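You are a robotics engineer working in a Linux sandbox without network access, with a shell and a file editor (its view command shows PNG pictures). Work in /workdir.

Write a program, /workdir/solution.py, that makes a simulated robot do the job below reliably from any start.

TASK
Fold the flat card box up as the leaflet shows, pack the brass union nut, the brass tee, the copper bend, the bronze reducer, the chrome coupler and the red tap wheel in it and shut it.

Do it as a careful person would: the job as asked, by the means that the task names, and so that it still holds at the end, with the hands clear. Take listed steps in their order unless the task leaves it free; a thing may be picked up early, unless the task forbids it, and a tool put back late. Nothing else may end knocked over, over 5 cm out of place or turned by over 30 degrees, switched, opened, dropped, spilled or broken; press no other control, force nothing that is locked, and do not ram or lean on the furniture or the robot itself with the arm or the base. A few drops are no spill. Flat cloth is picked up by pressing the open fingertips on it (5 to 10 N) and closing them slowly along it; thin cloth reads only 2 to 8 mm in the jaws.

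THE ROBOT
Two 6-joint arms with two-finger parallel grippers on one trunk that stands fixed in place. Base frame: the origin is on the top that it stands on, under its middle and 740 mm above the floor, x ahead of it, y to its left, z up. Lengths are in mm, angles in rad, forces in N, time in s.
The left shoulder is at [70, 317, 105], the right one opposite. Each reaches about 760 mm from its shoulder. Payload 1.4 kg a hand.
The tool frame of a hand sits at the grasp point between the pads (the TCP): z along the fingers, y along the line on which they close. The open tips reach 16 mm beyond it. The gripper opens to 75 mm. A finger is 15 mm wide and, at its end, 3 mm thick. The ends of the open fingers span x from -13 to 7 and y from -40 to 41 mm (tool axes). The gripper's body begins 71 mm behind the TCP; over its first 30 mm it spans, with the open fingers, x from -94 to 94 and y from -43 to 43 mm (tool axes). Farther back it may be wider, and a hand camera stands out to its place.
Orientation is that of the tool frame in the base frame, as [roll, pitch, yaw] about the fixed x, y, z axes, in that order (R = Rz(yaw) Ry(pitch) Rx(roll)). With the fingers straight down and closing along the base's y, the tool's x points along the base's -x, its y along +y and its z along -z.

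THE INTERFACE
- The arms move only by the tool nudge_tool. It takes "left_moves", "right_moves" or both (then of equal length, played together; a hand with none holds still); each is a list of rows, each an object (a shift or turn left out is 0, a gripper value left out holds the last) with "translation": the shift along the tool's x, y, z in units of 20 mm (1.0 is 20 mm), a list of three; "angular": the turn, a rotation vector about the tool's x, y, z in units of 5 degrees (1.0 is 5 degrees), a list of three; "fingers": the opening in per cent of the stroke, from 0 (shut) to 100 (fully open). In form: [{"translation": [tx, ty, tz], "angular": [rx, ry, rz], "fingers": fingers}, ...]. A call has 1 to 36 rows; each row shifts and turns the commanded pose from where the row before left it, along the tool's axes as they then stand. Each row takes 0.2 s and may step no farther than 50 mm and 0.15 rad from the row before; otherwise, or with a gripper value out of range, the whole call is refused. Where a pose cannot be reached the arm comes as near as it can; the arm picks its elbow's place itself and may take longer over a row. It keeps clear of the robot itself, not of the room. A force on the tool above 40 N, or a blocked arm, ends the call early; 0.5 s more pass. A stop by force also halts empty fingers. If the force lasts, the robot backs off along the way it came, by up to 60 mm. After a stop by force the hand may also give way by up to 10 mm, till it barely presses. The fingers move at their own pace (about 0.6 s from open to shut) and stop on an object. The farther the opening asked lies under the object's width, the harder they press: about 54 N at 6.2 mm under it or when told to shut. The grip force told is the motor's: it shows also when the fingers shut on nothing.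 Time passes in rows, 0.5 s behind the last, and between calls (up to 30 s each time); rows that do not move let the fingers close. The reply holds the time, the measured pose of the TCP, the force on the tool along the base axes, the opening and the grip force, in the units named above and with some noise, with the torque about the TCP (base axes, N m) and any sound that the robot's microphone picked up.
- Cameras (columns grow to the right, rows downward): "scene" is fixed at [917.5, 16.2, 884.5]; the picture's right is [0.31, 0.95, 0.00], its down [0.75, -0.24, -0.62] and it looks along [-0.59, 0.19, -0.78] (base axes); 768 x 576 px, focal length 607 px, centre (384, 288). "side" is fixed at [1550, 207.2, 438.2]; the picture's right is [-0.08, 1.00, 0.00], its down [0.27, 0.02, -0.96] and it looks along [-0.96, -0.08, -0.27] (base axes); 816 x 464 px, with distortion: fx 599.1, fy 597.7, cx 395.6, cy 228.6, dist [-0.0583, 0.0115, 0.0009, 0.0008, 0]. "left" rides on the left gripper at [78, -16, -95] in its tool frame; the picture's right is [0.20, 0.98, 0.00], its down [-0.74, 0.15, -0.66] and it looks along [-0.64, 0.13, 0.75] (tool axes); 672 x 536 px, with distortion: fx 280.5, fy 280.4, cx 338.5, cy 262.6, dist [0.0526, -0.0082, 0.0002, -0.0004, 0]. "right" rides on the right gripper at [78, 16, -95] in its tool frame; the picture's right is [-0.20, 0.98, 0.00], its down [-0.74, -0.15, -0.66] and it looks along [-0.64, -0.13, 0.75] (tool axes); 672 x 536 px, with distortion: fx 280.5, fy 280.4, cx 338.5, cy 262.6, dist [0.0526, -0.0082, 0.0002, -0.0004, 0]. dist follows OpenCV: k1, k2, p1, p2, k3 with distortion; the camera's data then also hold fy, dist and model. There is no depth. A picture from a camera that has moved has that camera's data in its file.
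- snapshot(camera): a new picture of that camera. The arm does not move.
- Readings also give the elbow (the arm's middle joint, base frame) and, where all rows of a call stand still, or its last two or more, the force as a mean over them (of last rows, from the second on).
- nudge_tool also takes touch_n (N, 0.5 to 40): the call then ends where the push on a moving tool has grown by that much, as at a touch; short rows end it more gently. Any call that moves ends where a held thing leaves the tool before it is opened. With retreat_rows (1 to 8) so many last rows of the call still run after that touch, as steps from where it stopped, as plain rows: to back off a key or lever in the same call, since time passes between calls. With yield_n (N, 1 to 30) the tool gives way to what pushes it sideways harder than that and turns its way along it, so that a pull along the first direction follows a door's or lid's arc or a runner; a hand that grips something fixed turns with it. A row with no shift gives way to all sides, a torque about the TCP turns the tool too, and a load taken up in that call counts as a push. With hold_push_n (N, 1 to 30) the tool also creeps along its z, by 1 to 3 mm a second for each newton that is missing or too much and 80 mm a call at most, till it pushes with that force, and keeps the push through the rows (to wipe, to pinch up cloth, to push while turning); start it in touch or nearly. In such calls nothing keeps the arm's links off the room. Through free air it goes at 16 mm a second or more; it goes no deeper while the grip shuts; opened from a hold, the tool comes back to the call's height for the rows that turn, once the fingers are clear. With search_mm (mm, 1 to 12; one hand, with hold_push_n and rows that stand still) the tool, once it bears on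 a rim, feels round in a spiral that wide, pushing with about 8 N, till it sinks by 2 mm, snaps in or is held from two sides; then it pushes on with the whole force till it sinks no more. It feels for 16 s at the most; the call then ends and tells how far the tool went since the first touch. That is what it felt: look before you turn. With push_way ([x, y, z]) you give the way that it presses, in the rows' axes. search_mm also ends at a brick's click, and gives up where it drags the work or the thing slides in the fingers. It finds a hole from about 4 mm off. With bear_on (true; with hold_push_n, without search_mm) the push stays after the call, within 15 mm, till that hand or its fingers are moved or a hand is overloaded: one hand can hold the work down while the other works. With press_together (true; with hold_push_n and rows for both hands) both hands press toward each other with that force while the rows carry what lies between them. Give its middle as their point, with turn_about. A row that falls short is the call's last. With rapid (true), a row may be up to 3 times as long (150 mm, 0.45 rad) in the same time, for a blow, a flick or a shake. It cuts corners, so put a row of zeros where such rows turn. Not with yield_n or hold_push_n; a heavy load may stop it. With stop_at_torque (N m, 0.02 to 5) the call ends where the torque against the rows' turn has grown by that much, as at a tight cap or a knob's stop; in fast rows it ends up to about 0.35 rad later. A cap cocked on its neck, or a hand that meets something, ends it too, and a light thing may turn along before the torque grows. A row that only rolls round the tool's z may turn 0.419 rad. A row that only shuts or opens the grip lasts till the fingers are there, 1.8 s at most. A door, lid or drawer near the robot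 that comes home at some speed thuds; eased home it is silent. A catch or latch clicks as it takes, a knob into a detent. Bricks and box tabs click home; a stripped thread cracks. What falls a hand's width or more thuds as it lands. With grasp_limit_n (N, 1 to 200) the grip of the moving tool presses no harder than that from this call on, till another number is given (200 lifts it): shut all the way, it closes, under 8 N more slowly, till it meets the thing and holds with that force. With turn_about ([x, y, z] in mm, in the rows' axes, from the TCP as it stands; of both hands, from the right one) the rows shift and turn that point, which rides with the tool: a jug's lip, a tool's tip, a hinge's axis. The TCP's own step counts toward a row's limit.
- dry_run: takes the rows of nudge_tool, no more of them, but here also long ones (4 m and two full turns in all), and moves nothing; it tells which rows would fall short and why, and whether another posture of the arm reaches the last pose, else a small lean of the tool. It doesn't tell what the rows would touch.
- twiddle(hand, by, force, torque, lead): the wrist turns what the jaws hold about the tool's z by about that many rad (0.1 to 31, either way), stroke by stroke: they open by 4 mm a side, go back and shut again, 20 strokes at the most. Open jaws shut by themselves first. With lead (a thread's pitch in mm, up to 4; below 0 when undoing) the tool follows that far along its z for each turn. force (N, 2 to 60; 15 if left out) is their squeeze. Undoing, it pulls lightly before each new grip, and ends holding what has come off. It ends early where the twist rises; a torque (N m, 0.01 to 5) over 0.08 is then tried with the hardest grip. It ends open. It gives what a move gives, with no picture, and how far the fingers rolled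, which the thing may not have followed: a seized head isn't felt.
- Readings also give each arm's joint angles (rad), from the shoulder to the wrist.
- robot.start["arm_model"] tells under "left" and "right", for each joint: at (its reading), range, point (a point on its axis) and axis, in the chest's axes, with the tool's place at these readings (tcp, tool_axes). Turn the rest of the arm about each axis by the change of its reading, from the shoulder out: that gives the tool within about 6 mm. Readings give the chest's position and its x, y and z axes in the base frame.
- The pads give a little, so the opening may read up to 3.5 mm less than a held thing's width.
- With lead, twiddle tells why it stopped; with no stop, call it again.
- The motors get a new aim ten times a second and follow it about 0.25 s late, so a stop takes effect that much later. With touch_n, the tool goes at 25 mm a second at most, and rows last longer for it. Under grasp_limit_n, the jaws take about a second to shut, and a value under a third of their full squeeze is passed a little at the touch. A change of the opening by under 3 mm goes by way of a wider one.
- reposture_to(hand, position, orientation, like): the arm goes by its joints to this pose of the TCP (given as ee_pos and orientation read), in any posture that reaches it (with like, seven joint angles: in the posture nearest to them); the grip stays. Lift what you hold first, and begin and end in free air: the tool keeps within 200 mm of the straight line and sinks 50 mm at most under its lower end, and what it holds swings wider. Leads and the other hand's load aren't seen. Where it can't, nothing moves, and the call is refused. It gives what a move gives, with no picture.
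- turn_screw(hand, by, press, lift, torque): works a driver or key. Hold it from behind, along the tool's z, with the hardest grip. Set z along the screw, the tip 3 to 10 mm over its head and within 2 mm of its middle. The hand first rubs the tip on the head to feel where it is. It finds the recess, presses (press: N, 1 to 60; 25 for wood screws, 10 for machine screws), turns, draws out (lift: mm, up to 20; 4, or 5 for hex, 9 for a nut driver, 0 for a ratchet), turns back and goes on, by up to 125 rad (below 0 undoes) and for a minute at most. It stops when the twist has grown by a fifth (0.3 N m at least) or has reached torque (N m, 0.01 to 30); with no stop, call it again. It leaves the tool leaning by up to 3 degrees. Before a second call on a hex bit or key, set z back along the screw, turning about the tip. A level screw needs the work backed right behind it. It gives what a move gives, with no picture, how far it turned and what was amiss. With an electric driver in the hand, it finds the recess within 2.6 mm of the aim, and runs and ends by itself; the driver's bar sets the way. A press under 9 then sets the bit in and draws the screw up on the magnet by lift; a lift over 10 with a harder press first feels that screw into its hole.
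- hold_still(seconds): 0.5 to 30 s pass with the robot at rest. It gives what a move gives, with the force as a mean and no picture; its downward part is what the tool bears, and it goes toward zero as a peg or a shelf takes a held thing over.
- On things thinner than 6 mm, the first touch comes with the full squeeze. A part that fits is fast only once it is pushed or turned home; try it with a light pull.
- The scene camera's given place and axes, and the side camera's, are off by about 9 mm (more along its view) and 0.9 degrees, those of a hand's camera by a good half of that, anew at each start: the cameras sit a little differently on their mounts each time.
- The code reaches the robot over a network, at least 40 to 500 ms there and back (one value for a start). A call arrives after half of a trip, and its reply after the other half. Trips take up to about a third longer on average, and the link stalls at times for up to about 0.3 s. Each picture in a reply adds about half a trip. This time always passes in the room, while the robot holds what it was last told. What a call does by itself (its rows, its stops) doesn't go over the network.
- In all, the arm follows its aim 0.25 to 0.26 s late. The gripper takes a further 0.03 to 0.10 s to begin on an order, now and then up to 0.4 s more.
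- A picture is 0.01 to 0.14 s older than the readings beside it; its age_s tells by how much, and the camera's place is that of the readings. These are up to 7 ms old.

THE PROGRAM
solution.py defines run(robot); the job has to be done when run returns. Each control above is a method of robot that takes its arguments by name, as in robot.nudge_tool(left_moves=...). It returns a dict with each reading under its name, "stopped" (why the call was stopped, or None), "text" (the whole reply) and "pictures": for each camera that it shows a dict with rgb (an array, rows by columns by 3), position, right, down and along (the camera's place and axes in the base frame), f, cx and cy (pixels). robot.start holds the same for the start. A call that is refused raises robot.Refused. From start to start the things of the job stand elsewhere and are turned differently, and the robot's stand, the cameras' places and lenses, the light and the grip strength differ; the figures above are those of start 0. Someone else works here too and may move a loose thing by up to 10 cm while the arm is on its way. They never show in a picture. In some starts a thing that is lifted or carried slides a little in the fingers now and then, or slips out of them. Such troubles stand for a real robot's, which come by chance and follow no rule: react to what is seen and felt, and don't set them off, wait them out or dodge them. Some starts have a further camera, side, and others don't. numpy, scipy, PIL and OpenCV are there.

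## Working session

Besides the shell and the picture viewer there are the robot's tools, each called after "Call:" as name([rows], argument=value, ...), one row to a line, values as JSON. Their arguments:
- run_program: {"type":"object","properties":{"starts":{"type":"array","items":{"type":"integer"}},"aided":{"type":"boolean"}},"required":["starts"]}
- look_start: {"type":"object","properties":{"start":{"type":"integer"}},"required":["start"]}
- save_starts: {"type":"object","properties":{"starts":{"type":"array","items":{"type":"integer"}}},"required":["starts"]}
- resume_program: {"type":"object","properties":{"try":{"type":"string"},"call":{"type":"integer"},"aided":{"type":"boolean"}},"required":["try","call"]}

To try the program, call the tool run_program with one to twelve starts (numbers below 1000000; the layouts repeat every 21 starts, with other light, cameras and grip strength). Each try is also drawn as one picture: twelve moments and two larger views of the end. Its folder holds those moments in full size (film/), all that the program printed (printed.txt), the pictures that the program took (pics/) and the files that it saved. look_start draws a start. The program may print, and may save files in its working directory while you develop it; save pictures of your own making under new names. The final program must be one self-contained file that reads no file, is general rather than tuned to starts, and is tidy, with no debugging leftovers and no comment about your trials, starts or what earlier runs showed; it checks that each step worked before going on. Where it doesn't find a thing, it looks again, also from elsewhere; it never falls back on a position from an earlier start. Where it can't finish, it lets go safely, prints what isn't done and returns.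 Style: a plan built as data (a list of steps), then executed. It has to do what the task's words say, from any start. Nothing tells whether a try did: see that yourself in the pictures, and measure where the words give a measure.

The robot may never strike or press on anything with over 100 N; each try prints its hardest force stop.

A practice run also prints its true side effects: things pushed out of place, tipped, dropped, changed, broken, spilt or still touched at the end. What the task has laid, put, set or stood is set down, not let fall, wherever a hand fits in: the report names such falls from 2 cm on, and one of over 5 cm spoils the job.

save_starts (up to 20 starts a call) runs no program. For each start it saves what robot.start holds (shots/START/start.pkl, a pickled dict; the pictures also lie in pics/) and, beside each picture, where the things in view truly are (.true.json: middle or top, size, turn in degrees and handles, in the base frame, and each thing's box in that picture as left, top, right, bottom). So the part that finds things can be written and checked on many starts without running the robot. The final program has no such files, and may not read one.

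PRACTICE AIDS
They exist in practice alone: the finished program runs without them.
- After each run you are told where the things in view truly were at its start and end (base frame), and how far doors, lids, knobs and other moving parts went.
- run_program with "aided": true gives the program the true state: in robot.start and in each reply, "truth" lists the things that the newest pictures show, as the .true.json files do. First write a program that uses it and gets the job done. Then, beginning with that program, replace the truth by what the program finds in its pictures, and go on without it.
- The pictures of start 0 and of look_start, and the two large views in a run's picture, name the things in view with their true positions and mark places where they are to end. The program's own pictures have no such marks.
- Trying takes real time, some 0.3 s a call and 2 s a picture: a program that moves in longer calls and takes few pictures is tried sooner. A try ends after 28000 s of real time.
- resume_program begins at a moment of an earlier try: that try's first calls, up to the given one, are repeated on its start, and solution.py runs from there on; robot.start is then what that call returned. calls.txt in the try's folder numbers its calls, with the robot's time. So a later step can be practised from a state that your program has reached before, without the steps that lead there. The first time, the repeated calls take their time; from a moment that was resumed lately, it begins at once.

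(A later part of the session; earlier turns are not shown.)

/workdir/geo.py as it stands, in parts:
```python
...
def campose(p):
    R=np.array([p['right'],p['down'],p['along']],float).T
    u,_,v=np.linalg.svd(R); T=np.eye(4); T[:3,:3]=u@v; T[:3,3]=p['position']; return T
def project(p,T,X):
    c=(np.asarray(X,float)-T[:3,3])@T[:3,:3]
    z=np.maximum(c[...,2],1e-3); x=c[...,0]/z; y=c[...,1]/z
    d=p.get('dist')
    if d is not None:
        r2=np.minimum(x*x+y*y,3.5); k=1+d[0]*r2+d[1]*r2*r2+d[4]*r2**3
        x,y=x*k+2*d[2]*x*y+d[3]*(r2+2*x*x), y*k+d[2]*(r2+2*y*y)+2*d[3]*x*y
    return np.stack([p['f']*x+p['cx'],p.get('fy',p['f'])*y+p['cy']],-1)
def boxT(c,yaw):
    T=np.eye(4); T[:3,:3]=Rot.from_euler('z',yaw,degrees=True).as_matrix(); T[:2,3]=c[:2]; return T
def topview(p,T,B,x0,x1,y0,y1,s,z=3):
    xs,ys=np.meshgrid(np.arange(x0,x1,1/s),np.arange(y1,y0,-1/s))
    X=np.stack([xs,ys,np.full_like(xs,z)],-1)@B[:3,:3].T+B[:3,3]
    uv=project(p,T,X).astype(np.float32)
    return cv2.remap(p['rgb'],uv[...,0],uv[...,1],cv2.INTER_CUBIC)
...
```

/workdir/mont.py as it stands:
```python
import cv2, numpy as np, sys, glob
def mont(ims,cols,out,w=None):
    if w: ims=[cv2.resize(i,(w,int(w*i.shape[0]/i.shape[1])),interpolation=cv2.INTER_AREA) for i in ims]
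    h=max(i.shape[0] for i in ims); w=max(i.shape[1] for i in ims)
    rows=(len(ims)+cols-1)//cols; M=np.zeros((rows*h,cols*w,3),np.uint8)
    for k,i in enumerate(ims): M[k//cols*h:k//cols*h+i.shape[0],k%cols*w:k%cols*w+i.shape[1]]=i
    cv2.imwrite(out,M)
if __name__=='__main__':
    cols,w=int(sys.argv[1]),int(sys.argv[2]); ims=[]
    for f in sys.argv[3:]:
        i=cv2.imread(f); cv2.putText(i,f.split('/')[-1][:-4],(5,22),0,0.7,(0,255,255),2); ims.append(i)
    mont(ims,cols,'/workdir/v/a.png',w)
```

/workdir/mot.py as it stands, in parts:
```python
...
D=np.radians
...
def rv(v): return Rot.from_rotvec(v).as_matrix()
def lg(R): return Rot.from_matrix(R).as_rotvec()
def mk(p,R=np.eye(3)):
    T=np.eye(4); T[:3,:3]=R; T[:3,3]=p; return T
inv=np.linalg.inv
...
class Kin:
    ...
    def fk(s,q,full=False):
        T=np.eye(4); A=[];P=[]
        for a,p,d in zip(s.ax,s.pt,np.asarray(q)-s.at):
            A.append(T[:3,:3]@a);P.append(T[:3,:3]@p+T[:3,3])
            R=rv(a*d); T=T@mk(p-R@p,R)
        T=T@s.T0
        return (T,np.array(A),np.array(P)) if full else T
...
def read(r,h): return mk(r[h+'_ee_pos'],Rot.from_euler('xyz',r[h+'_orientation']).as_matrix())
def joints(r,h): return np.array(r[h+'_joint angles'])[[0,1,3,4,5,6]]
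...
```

View /workdir/v/a.png

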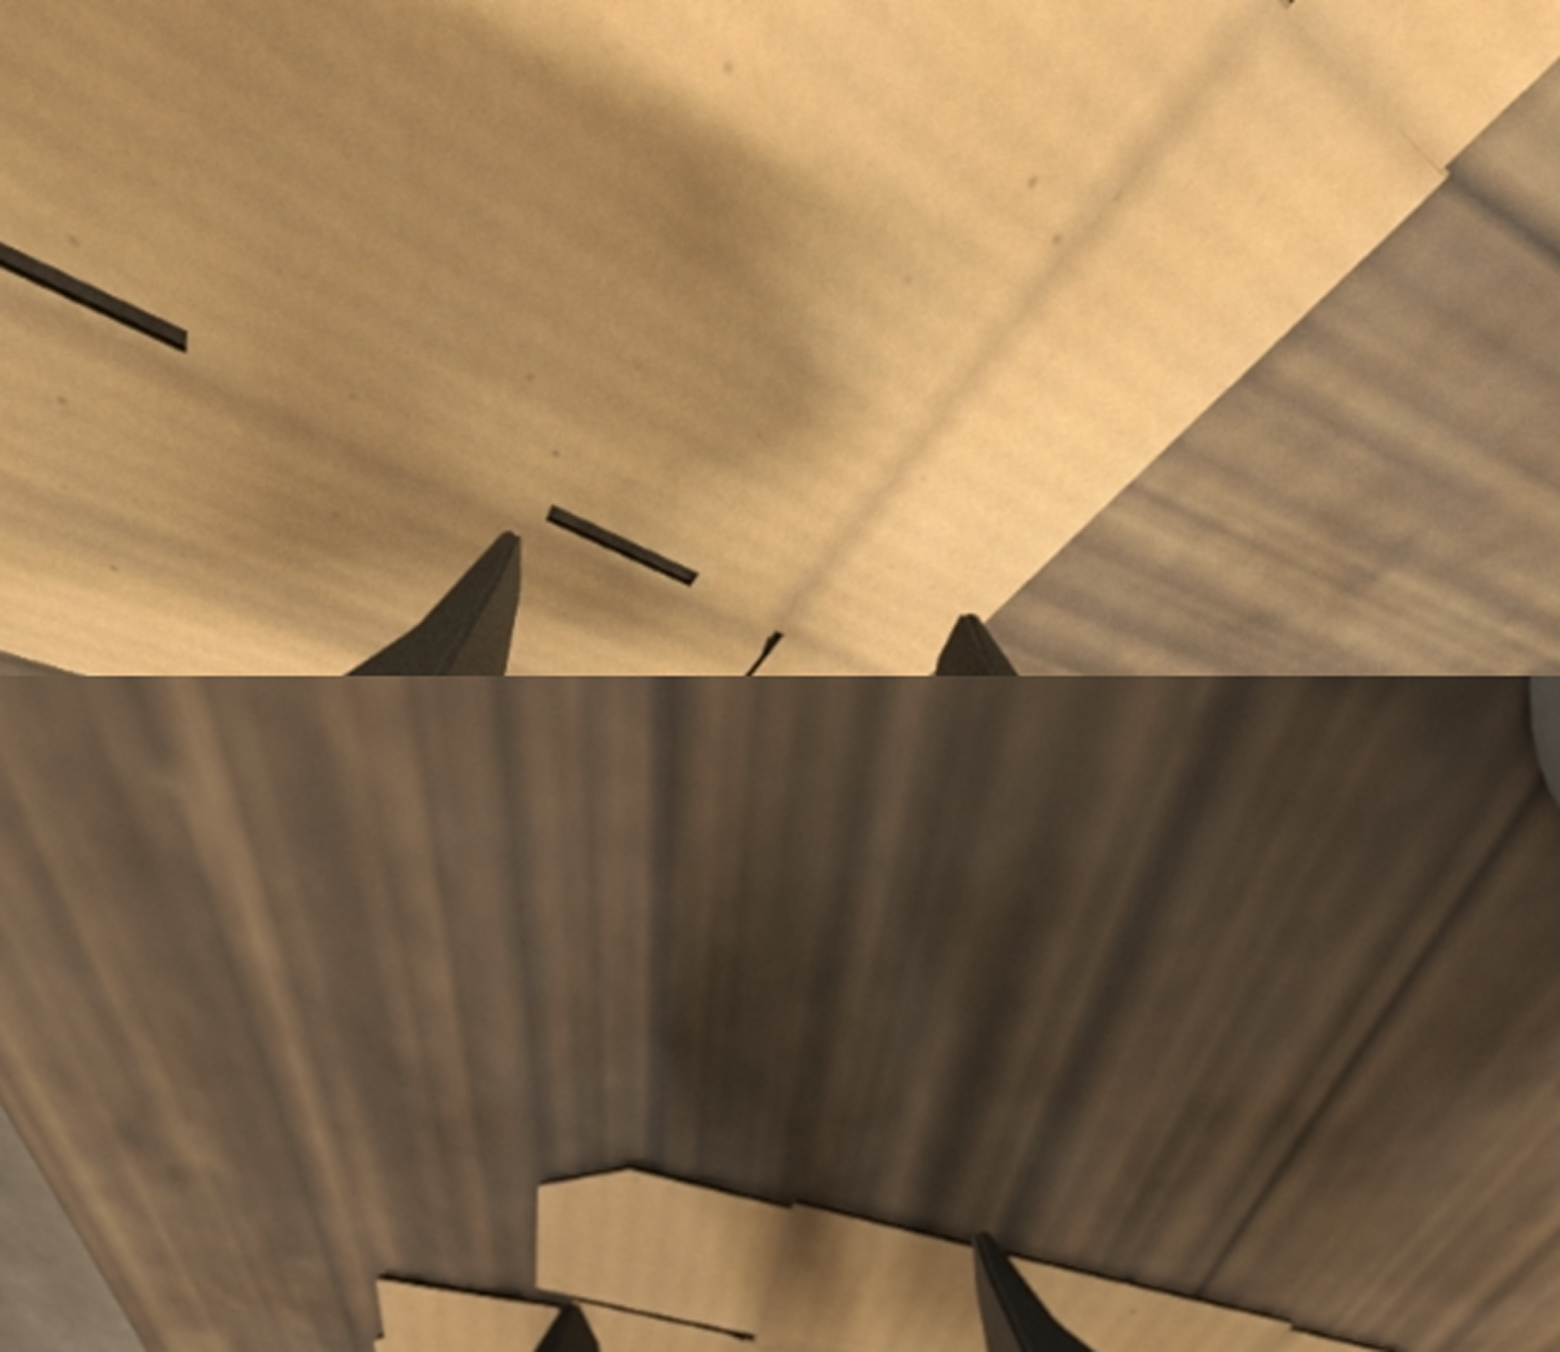

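```bash
cd /workdir; cat > fit0.py <<'E'
from geo import *
from mot import *
from scipy.ndimage import map_coordinates, gaussian_filter
from scipy.optimize import least_squares
log=pickle.load(open('runs/003_start0/log.pkl','rb'))[:28]
B=boxT([254.6,144.3],40.0)
half=np.array([(0,-162),(36,-162),(36,-165),(70,-165),(70,-162),(90.5,-162),(93.5,-121),(93.5,-116),(96.5,-116),(96.5,-69),(98.5,-69),(98.5,-123),(131,-123),(141,-105),(141,-67),(142,-67),(142,67),(141,67),(141,99),(131,117),(99,117),(99,69),(96.5,69),(96.5,115),(92,115),(92,119),(98,121),(109,130),(122,146),(130,161),(130,221),(93.5,235),(93.5,242),(87,242),(77.5,277),(0,277)],float)
slot=np.array([(36,-64),(36,-60),(71,-60),(71,-64),(36,-64)],float)
segs=[(a,b) for P in (half,slot) for a,b in zip(P[:-1],P[1:])]
pts=[];nrm=[];sid=[]
for k,(a,b) in enumerate(segs):
    L=np.linalg.norm(b-a)
    if L<3.5: continue
    n=max(1,int(L/4)); d=(b-a)/L
    for t in (np.arange(n)+.5)/n:
        for m in (1,-1):
            pts.append([*((a+(b-a)*t)*[m,1]),3]); nrm.append([d[1]*m,-d[0],0]); sid.append(k)
pts=np.array(pts);nrm=np.array(nrm);sid=np.array(sid)
mask={h:cv2.dilate((np.percentile([l['pic']['rgb'][:,:,0] for l in log if l['cam']==h],90,axis=0)<125).astype(np.uint8),np.ones((11,11))) for h in H}
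for h in H: mask[h][330:]=1
def search(p,T,P,rng,m):
    G=gaussian_filter(np.log(p['rgb'][:,:,:2].mean(2)+25.),0.7)
    u=project(p,T,P); t=project(p,T,P+np.cross(nrm,[0,0,1.])*.5)-u; n=np.c_[t[:,1],-t[:,0]]; n/=np.linalg.norm(n,axis=1)[:,None]+1e-9
    n*=np.sign(((project(p,T,P+nrm*.5)-u)*n).sum(1))[:,None]
    s=np.arange(-rng-1,rng+1.1,.5); Q=u[:,None]+n[:,None]*s[:,None]
    ok=(Q.min((1,2))>2)&(Q[:,:,0].max(1)<669)&(Q[:,:,1].max(1)<533)
    ok&=map_coordinates(m,[Q[...,1],Q[...,0]],order=0).max(1)==0
    V=np.exp(map_coordinates(G,[Q[...,1],Q[...,0]],order=1)); g=(V[:,:-2]-V[:,2:])/np.median(V,axis=1)[:,None]
    k=np.clip(g.argmax(1),1,g.shape[1]-2); i=np.arange(len(k)); a,b,c=g[i,k-1],g[i,k],g[i,k+1]
    o=s[1:-1][k]+.5*np.clip(.5*(a-c)/(a-2*b+c-1e-9),-1,1)
    return ok&(b>0.08),u+n*o[:,None],n
def upd(T,x): return T@mk(x[:3],rv(x[3:]/200))
Ts=[inv(B)@campose(l['pic']) for l in log]
off=np.zeros(len(segs))
for it,rng in enumerate([30,20,12,6,4,3,3,3]):
    P=pts+nrm*off[sid][:,None]; E=[]
    for j,l in enumerate(log):
        p=l['pic']; ok,u,n=search(p,Ts[j],P,rng,mask[l['cam']])
        f=lambda x:((project(p,upd(Ts[j],x),P[ok])-u[ok])*n[ok]).sum(1)
        x=least_squares(lambda x:np.r_[f(x),x*.02],np.zeros(6),loss='cauchy',f_scale=max(rng/6,.4)).x
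        r=f(x); Ts[j]=upd(Ts[j],x)
        sc=((project(p,Ts[j],P[ok]+nrm[ok])-project(p,Ts[j],P[ok]))*n[ok]).sum(1)
        E+=[np.c_[sid[ok],-r/sc,sc,P[ok]]]
        if it==7:
            d=Ts[j]@inv(inv(B)@campose(p)); Tt=B@d@inv(B)@read(l['r'],l['cam'])
            print(j,l['cam'],ok.sum(),'%.2f'%np.median(abs(r)),Tt[:3,3]-l['r'][l['cam']+'_ee_pos'],np.degrees(lg((B@d@inv(B))[:3,:3])))
    E=np.vstack(E)
    if it>=4:
        for k in range(len(segs)):
            e=E[(E[:,0]==k)&(E[:,2]>.7)]
            if len(e)>5: off[k]+=np.median(e[:,1])
for k,(a,b) in enumerate(segs): print(a,b,'%.2f'%off[k],(E[:,0]==k).sum())
pickle.dump([B@T for T in Ts],open('v/Ts.pkl','wb'))
s=3;acc=[]
for j,l in enumerate(log):
    p=dict(l['pic']); im=topview(p,Ts[j],np.eye(4),-160,160,-180,290,s).astype(np.float32)
    p['rgb']=1-mask[l['cam']]; w=topview(p,Ts[j],np.eye(4),-160,160,-180,290,s)
    xs,ys=np.meshgrid(np.arange(-160,160,1/s),np.arange(290,-180,-1/s))
    c=(np.stack([xs,ys,0*xs],-1)-Ts[j][:3,3])
    w=w*(c@Ts[j][:3,2]>0)*(200/np.linalg.norm(c,axis=2))**8
    acc=[im*w[...,None],w] if j==0 else [acc[0]+im*w[...,None],acc[1]+w]
im=(acc[0]/(acc[1][...,None]+1e-9)).astype(np.uint8)[:,:,::-1].copy()
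for q in pts+nrm*off[sid][:,None]: cv2.circle(im,(int(round((q[0]+160)*s)),int(round((290-q[1])*s))),1,(255,0,0),-1)
cv2.imwrite('v/a.png',im)
E
python3 fit0.py
```

```text
0 left 276 0.16 [ 8.7 -6.7 -4.6] [ 0.8 -2.1 -4. ]
1 left 248 0.11 [  7.4 -11.9  -4.7] [ 0.2 -2.3 -3.9]
2 left 200 0.20 [  6.2 -14.4  -8.1] [-1.  -1.9 -4.1]
3 left 198 0.13 [  5.9 -13.6  -5.5] [ 0.1 -1.9 -4.3]
4 left 215 0.16 [ 5.  -3.  -6.7] [-0.1 -3.1 -4.5]
5 left 163 0.15 [ -1.3 -16.2  -4.3] [ 0.1 -2.1 -4. ]
6 left 139 0.13 [ 3.4  0.3 -5.6] [ 0.2 -3.2 -4.3]
7 left 195 0.14 [ -3.8 -15.7  -3.2] [-0.1 -2.5 -4. ]
8 left 169 0.15 [  6.2 -13.8  -3.5] [ 0.1 -1.  -3.9]
9 left 91 0.13 [  4.9 -11.7  -7.9] [-0.4 -3.9 -4.4]
10 left 152 0.11 [ 6.8 -7.3 -4.9] [ 0.5 -2.1 -4.2]
11 left 147 0.17 [  3.9 -17.2  -5.1] [-0.6 -1.8 -4. ]
12 left 243 0.13 [  6.5 -13.   -5.3] [ 0.  -2.3 -4.2]
13 left 258 0.14 [ 7.6 -6.5 -2.4] [ 0.9 -3.3 -3.9]
14 right 312 0.28 [-5.4 -0.2  2.8] [-0.5 -1.1 -1.9]
15 right 266 0.18 [-5.3 -3.1  2.9] [-0.2 -0.5 -1.9]
16 right 262 0.25 [-3.8 -2.2  3.8] [-0.2 -1.3 -1.6]
17 right 258 0.17 [-6.7  1.2  2.5] [-0.5 -1.1 -1.6]
18 right 218 0.23 [-3.3 -8.6  4.5] [-0.9 -0.4 -1.8]
19 right 199 0.17 [1.7 4.4 2.3] [-0.9 -0.8 -1.5]
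20 right 236 0.22 [  1.6 -12.    4.4] [-0.9 -0.6 -2. ]
21 right 167 0.18 [2.6 3.3 3.5] [-0.9 -1.1 -1.5]
22 right 234 0.23 [-3.8 -4.3  5.8] [-1.9 -0.6 -1.7]
23 right 185 0.12 [-4.7 -0.9  1.4] [ 0.8 -1.3 -1.3]
24 right 197 0.16 [-6.9  0.6  1.9] [-0.4 -0.3 -1.9]
25 right 166 0.13 [-2.3 -2.3  3. ] [ 0.1 -1.6 -1.3]
26 right 259 0.18 [-7.1 -2.7  2.6] [-0.2 -0.6 -1.6]
27 right 331 0.16 [-4.9 -9.5  1.1] [-0.4  0.1 -2. ]
[   0. -162.] [  36. -162.] 0.37 369
[  36. -162.] [  36. -165.] 0.00 0
[  36. -165.] [  70. -165.] 0.36 300
[  70. -165.] [  70. -162.] 0.00 0
[  70. -162.] [  90.5 -162. ] 0.34 172
[  90.5 -162. ] [  93.5 -121. ] -0.05 344
[  93.5 -121. ] [  93.5 -116. ] -0.04 37
[  93.5 -116. ] [  96.5 -116. ] 0.00 0
[  96.5 -116. ] [ 96.5 -69. ] 1.07 388
[ 96.5 -69. ] [ 98.5 -69. ] 0.00 0
[ 98.5 -69. ] [  98.5 -123. ] -1.27 455
[  98.5 -123. ] [ 131. -123.] 0.35 245
[ 131. -123.] [ 141. -105.] -1.77 144
[ 141. -105.] [141. -67.] -1.64 277
[141. -67.] [142. -67.] 0.00 0
[142. -67.] [142.  67.] -0.38 919
[142.  67.] [141.  67.] 0.00 0
[141.  67.] [141.  99.] -1.10 140
[141.  99.] [131. 117.] -0.52 78
[131. 117.] [ 99. 117.] 1.81 132
[ 99. 117.] [99. 69.] -1.01 274
[99. 69.] [96.5 69. ] 0.00 0
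[96.5 69. ] [ 96.5 115. ] 0.21 256
[ 96.5 115. ] [ 92. 115.] -0.15 20
[ 92. 115.] [ 92. 119.] 0.80 20
[ 92. 119.] [ 98. 121.] -1.58 20
[ 98. 121.] [109. 130.] 0.09 52
[109. 130.] [122. 146.] 0.12 80
[122. 146.] [130. 161.] -0.70 55
[130. 161.] [130. 221.] -0.46 163
[130. 221.] [ 93.5 235. ] 0.93 71
[ 93.5 235. ] [ 93.5 242. ] 0.00 6
[ 93.5 242. ] [ 87. 242.] 0.00 7
[ 87. 242.] [ 77.5 277. ] 0.00 28
[ 77.5 277. ] [  0. 277.] 4.56 74
[ 36. -64.] [ 36. -60.] -1.29 49
[ 36. -60.] [ 71. -60.] -0.51 382
[ 71. -60.] [ 71. -64.] -0.53 45
[ 71. -64.] [ 36. -64.] -0.14 382
```

View /workdir/v/a.png

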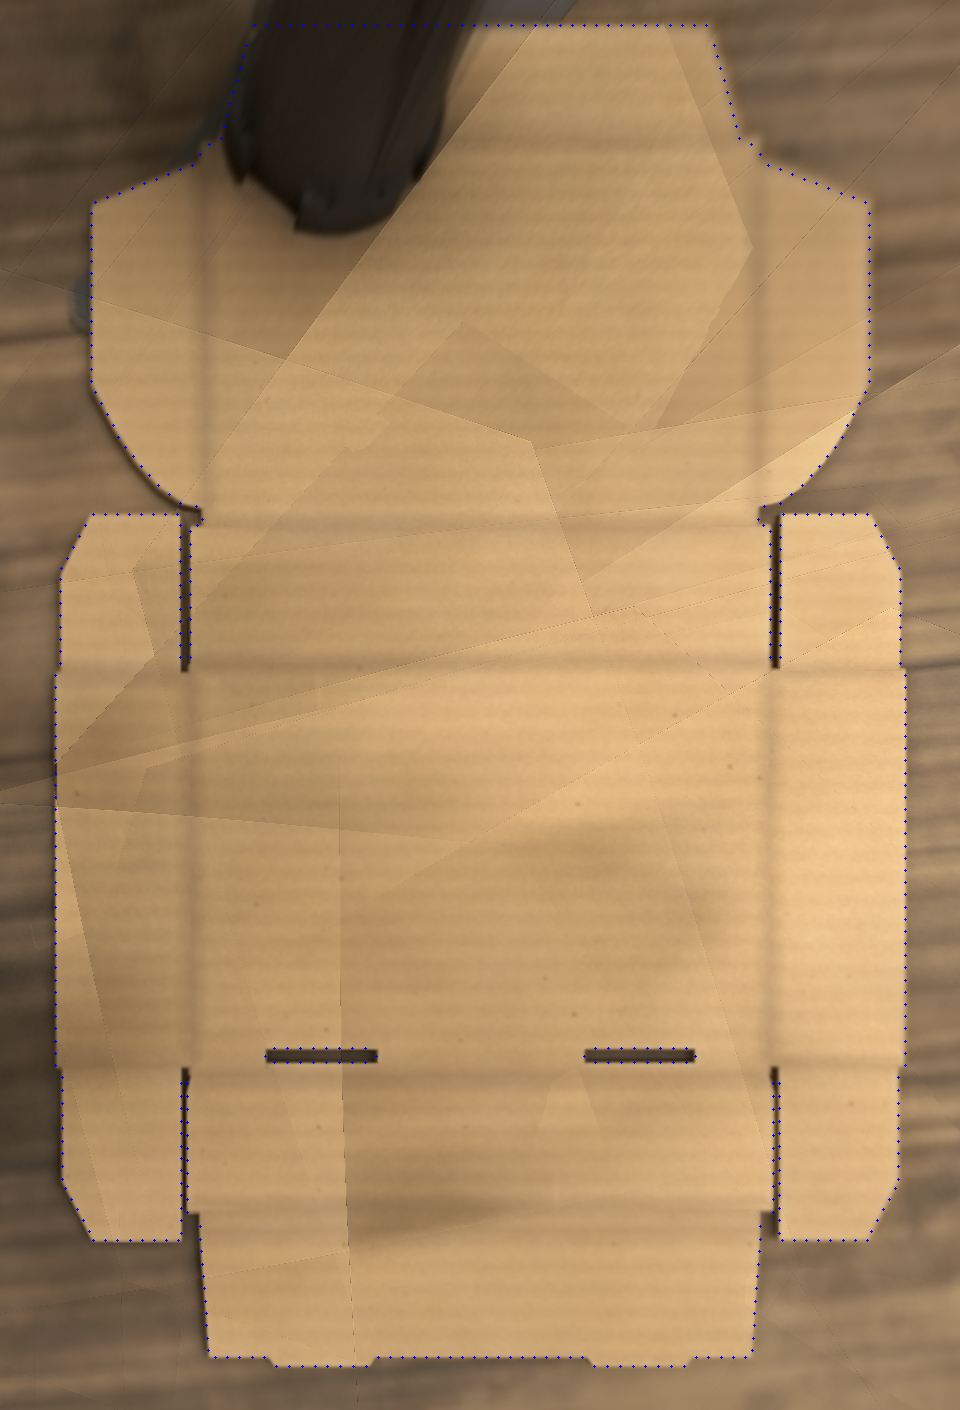

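```bash
cd /workdir; cat > fit1.py <<'E'
from geo import *
from mot import *
from scipy.optimize import least_squares
log=pickle.load(open('runs/003_start0/log.pkl','rb'))[:28]
Ts=pickle.load(open('v/Ts.pkl','rb'))
st=pickle.load(open('/workdir/shots/0/start.pkl','rb'))
K={h:Kin(st['arm_model'][h],np.array(st['chest position'])) for h in H}
np.set_printoptions(precision=2,suppress=True,linewidth=200)
def grav(k,q):
    T,A,P=k.fk(q,True)
    ms=[(1.4,(P[1]+P[2])/2,1),(1.0,(P[2]+P[3])/2,2),(0.45,(P[3]+P[4])/2,3),(0.4,P[5],4),(0.7,(T@[-40,0,-90,1])[:3],5)]
    return np.array([sum(m*np.cross(c-P[j],[0,0,-9.81e-3])@A[j] for m,c,l in ms if l>=j) for j in range(6)])
for h in H:
    L=[(l,T) for l,T in zip(log,Ts) if l['cam']==h]; k=K[h]
    C=inv(read(L[0][0]['r'],h))@campose(L[0][0]['pic']); print(h,C)
    for mode in (0,1,2):
        def res(x):
            o=[]
            for l,T in L:
                q=joints(l['r'],h); g=grav(k,q)
                qq=q+D(x[:6])+(mode>0)*D(x[12:18])*g+(mode>1)*D(x[18:24])*np.tanh(g/.05)
                M=k.fk(qq)@mk(x[6:9],rv(D(x[9:12])))
                G=T@inv(C)
                o.append(np.r_[G[:3,3]-M[:3,3],np.degrees(lg(G[:3,:3]@M[:3,:3].T))*3])
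            return np.array(o)
        x=least_squares(lambda x:np.r_[res(x).ravel(),x[:6]*.1,x[6:9]*.1,x[9:12]*1,x[12:]*.3],np.zeros(24)).x
        print(mode,x[:6],x[6:12],x[12:18],x[18:],res(x).std(0))
    print(np.c_[res(x),[grav(k,joints(l['r'],h)) for l,T in L]])
E
python3 fit1.py
```

```text
left [[  0.2   -0.74  -0.64  77.97]
 [  0.98   0.15   0.13 -16.61]
 [ -0.    -0.66   0.75 -94.44]
 [  0.     0.     0.     1.  ]]
0 [ 2.21 -0.48  0.86 -2.34  1.75 -1.98] [-7.26  0.3   2.89  0.36  0.12  0.02] [0. 0. 0. 0. 0. 0.] [0. 0. 0. 0. 0. 0.] [1.31 2.06 0.76 0.79 1.27 0.59]
1 [ 2.19 -1.36 -0.12 -2.11  1.76 -2.  ] [-7.38  0.1   4.43  0.38  0.18  0.02] [-0.    0.12  0.15  0.9   1.12  0.85] [0. 0. 0. 0. 0. 0.] [1.24 1.97 0.51 0.84 1.07 0.55]
2 [ 2.2  -1.15  0.29 -2.29  1.74 -1.98] [-6.83  0.17  4.17  0.38  0.32  0.02] [ 0.    0.11  0.07  0.37 -1.06  0.05] [ 0.   -0.13  0.03  0.17  0.48  1.01] [1.29 1.94 0.48 0.81 1.   0.38]
[[-1.72  1.52  0.56  0.69  0.2   0.33  0.    5.51  5.07  0.07 -0.    0.  ]
 [-0.56 -1.51  0.    0.59 -0.22  0.46  0.    5.68  5.09  0.07 -0.    0.  ]
 [-0.16 -2.54 -0.15 -0.14  0.56  0.75  0.    5.85  4.86 -0.21 -0.    0.  ]
 [ 1.67  0.61  0.34  0.26  0.2  -0.28  0.    8.42  5.12  0.05  0.    0.  ]
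 [ 0.32  1.77 -0.71 -0.53 -1.83 -0.45  0.    7.71  5.13  0.06  0.02  0.  ]
 [ 1.46  0.98 -0.95  0.51  0.16  0.18  0.    7.68  5.14  0.06 -0.02 -0.  ]
 [-2.16  0.01 -0.41 -0.07 -0.91 -0.11  0.    4.62  5.06  0.07  0.03  0.  ]
 [-0.61 -0.85 -0.35  0.38 -0.42  0.51  0.    4.67  5.07  0.08 -0.03 -0.  ]
 [-1.16 -0.69  0.36  2.36  2.02  0.69  0.    6.09  4.83 -0.09 -0.26  0.01]
 [-1.47 -0.77 -0.2  -1.45 -1.85  0.06  0.    6.15  4.85 -0.09  0.26 -0.01]
 [-1.21  3.72  0.64  0.11 -0.66  0.74  0.    7.54  5.    0.04  0.01 -0.  ]
 [ 2.2  -4.21  0.04  0.13  0.69  0.12  0.    7.31  5.02  0.07  0.   -0.  ]
 [-0.82 -1.45  0.74  0.4   0.03  0.13  0.    5.82  5.09  0.04  0.   -0.  ]
 [-1.25 -1.96 -0.13  1.02 -1.3  -0.26  0.    3.93  5.48  0.47  0.04 -0.  ]]
right [[ -0.2   -0.74  -0.64  78.02]
 [  0.98  -0.15  -0.14  16.82]
 [  0.    -0.66   0.75 -94.62]
 [  0.     0.     0.     1.  ]]
0 [ 0.13 -0.05  0.27  0.18  1.62  1.77] [ 1.63  5.47 -3.69 -0.43 -0.43 -0.02] [0. 0. 0. 0. 0. 0.] [0. 0. 0. 0. 0. 0.] [1.1  0.78 0.54 0.84 0.73 0.53]
1 [ 0.14 -0.12 -1.16  0.34  1.6   1.78] [ 1.6   5.36 -1.92 -0.4  -0.39 -0.02] [ 0.   -0.    0.22  0.46  0.8  -0.08] [0. 0. 0. 0. 0. 0.] [1.01 0.86 0.54 0.68 0.63 0.53]
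2 [ 0.14 -0.04 -0.88 -0.29  1.59  1.78] [ 0.97  5.38 -1.83 -0.41 -0.61 -0.02] [ 0.   -0.    0.17  0.4   3.21  0.  ] [ 0.   -0.   -0.1   0.87 -0.63  0.13] [0.94 0.86 0.53 0.58 0.56 0.52]
[[-0.69  1.13  0.12  0.34 -0.75 -0.19  0.    9.15  5.16  0.21  0.   -0.  ]
 [ 0.34  0.07  0.02  0.46  0.31 -0.21  0.    9.81  5.36  0.47  0.   -0.  ]
 [ 1.27 -0.7   0.4   0.15 -0.44  0.02  0.    9.59  5.11  0.09  0.   -0.  ]
 [-1.17  1.35 -0.38  0.04 -0.39 -0.01  0.   10.3   5.2   0.19  0.   -0.  ]
 [ 0.1   0.58 -0.06 -0.45  0.75  0.21  0.    9.58  5.26  0.2  -0.03  0.  ]
 [ 0.2   0.19 -0.72  0.33  1.15 -0.34  0.    9.59  5.26  0.2   0.03 -0.  ]
 [ 1.08 -0.67  0.76 -0.07  0.26 -0.83  0.    8.89  5.37  0.34 -0.04  0.  ]
 [-0.36 -0.33 -0.28 -0.16  0.32  0.78  0.    8.88  5.38  0.35  0.04 -0.  ]
 [ 0.5  -0.8   1.4  -1.85  0.12  0.07  0.   10.29  5.3   0.23  0.28 -0.01]
 [ 0.58 -0.21 -0.19  0.54 -0.33  0.09  0.   10.27  5.3   0.23 -0.28  0.01]
 [ 0.43  1.66 -0.27 -0.18  0.35 -0.53  0.   10.95  5.67  0.6  -0.    0.  ]
 [ 2.17 -1.47 -0.6   0.47 -0.84  0.89  0.    8.35  5.03  0.06 -0.    0.  ]
 [-1.41  0.11  0.14  0.24  0.24  0.92  0.    9.75  5.39  0.49 -0.    0.  ]
 [-0.67 -0.37 -0.11  0.2   0.65  0.67  0.    8.47  5.78  0.73 -0.04  0.01]]
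```

```bash
cd /workdir; python3 - <<'E'
s=open('fit1.py').read()
s=s.replace("M=k.fk(qq)@","M=mk(x[24:27],rv(D(np.r_[x[27:29],0])))@k.fk(qq)@").replace("x[12:]*.3],np.zeros(24)","x[12:24]*.3,x[24:27]*.05,x[27:]*2],np.zeros(29)").replace("x[18:],","x[18:24],x[24:],")
open('fit1.py','w').write(s)
E
python3 fit1.py | cut -c1-250
```

```text
left [[  0.2   -0.74  -0.64  77.97]
 [  0.98   0.15   0.13 -16.61]
 [ -0.    -0.66   0.75 -94.44]
 [  0.     0.     0.     1.  ]]
0 [ 0.01 -0.29  0.13 -2.36  1.74 -4.11] [-7.36 -0.67  3.22  0.58  0.26  0.05] [ 0.  0. -0. -0.  0.  0.] [-0.  0. -0. -0. -0.  0.] [-10.53  -5.61  -1.96   0.41   0.14] [0.58 0.62 0.52 0.51 0.59 0.52]
1 [-0.   -0.67 -1.63 -2.8   1.77 -4.12] [-7.29 -0.82  4.89  0.61  0.3   0.05] [0.   0.05 0.44 0.52 0.43 0.75] [ 0.  0. -0. -0.  0.  0.] [-10.36  -5.91   1.48   0.38   0.13] [0.44 0.54 0.5  0.39 0.49 0.49]
2 [ 0.01 -0.52 -1.12 -2.91  1.76 -4.1 ] [-7.08 -0.74  5.09  0.6   0.32  0.05] [-0.    0.04  0.37  0.07 -0.1   0.05] [-0.   -0.06 -0.12  0.14  0.11  1.06] [-10.33  -5.92   2.05   0.37   0.13] [0.43 0.5  0.46 0.37 0.45 0.35]
[[ 0.77  0.64  0.3   0.2   0.46  0.22  0.    5.51  5.07  0.07 -0.    0.  ]
 [ 0.04 -0.37  0.1   0.25 -0.13  0.34  0.    5.68  5.09  0.07 -0.    0.  ]
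 [ 0.78  0.21 -0.1   0.14 -0.4   0.5   0.    5.85  4.86 -0.21 -0.    0.  ]
 [-0.07 -0.36  0.61  0.39  0.49 -0.4   0.    8.42  5.12  0.05  0.    0.  ]
 [-0.67  0.43 -0.48 -0.11 -1.11 -0.55  0.    7.71  5.13  0.06  0.02  0.  ]
 [-0.31  0.65 -0.75 -0.36  0.52  0.01  0.    7.68  5.14  0.06 -0.02 -0.  ]
 [-0.19  0.18 -0.55 -0.18 -0.28 -0.21  0.    4.62  5.06  0.07  0.03  0.  ]
 [ 0.44  0.59 -0.48 -1.09 -0.18  0.33  0.    4.67  5.07  0.08 -0.03 -0.  ]
 [-0.17 -0.27 -0.15  0.33  0.37 -0.06  0.    6.09  4.83 -0.09 -0.26  0.01]
 [-0.35 -0.42 -0.25  0.08  0.19 -0.48  0.    6.15  4.85 -0.09  0.26 -0.01]
 [ 0.43  0.51  0.42  0.12 -0.11  0.62  0.    7.54  5.    0.04  0.01 -0.  ]
 [ 0.03 -0.83  0.43  0.33  0.57 -0.    0.    7.31  5.02  0.07  0.   -0.  ]
 [-0.21 -0.3   0.87  0.21  0.02  0.01  0.    5.82  5.09  0.04  0.   -0.  ]
 [-0.53 -0.68  0.03 -0.08 -0.25 -0.33  0.    3.93  5.48  0.47  0.04 -0.  ]]
right [[ -0.2   -0.74  -0.64  78.02]
 [  0.98  -0.15  -0.14  16.82]
 [  0.    -0.66   0.75 -94.62]
 [  0.     0.     0.     1.  ]]
0 [ 0.78 -1.02  0.79  0.77  1.65  2.39] [ 1.37  5.05 -5.18 -0.38 -0.44 -0.01] [-0. -0. -0.  0. -0. -0.] [ 0. -0. -0.  0. -0. -0.] [ 6.36  2.03 -5.98  0.08 -0.05] [0.78 0.45 0.62 0.77 0.66 0.53]
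1 [ 0.77 -2.17  0.48  0.66  1.59  2.39] [ 1.31  4.99 -2.55 -0.37 -0.44 -0.01] [0.   0.1  0.13 0.41 1.29 0.07] [ 0. -0.  0.  0. -0. -0.] [ 7.17  3.44 -3.77  0.24 -0.19] [0.73 0.46 0.57 0.55 0.56 0.53]
2 [ 0.89 -1.7   0.41 -0.73  1.55  2.51] [ 0.81  4.95 -2.36 -0.37 -0.63 -0.01] [-0.    0.08  0.09  0.27  3.35  0.01] [ 0.   -0.19  0.05  1.6  -0.57  0.3 ] [ 7.68  2.11 -3.63  0.13 -0.19] [0.68 0.42 0.56 0.4  0.45 0.52]
[[-0.72  0.64 -0.05  0.39 -0.74 -0.23  0.    9.15  5.16  0.21  0.   -0.  ]
 [ 0.47  0.22 -0.01  0.47  0.07 -0.3   0.    9.81  5.36  0.47  0.   -0.  ]
 [ 0.52  0.11  0.3   0.42 -0.16 -0.    0.    9.59  5.11  0.09  0.   -0.  ]
 [-1.22  0.26 -0.67  0.35 -0.52 -0.05  0.   10.3   5.2   0.19  0.   -0.  ]
 [ 0.05 -0.04 -0.19 -0.44  0.66  0.18  0.    9.58  5.26  0.2  -0.03  0.  ]
 [ 0.48 -0.9  -0.92  0.57  1.05 -0.39  0.    9.59  5.26  0.2   0.03 -0.  ]
 [ 0.61  0.23  0.94 -0.31  0.12 -0.89  0.    8.89  5.37  0.34 -0.04  0.  ]
 [-0.33  0.17 -0.2  -0.09  0.3   0.7   0.    8.88  5.38  0.35  0.04 -0.  ]
 [ 0.39 -0.72  1.32 -0.65 -0.23 -0.2   0.   10.29  5.3   0.23  0.28 -0.01]
 [ 0.01  0.14 -0.06 -0.03 -0.24 -0.12  0.   10.27  5.3   0.23 -0.28  0.01]
 [ 0.87 -0.02 -0.31 -0.26 -0.18 -0.68  0.   10.95  5.67  0.6  -0.    0.  ]
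 [ 0.68 -0.6  -0.41  0.22 -0.34  0.86  0.    8.35  5.03  0.06 -0.    0.  ]
 [-1.27  0.3   0.12  0.2  -0.01  0.82  0.    9.75  5.39  0.49 -0.    0.  ]
 [-0.53  0.23  0.13 -0.59  0.19  0.45  0.    8.47  5.78  0.73 -0.04  0.01]]
```

```bash
cd /workdir
python3 -c "
import cv2,numpy as np
d='runs/003_start0/pics/'
a=cv2.imread(d+'008_left.png');b=cv2.imread(d+'084_left.png')
c=cv2.imread(d+'076_right.png');e=cv2.imread(d+'085_scene.png')
g=lambda i:(255*(i/255.)**.55).astype(np.uint8)
z=lambda i,s:cv2.resize(g(i),None,fx=s,fy=s,interpolation=cv2.INTER_CUBIC)
from mont import mont
mont([z(a[190:480,20:320],3),z(b[200:490,200:500],3),z(c[270:450,300:486],4.8),z(e[130:330,200:420],4)],2,'v/a.png')
"
```

```text
(no output)
```

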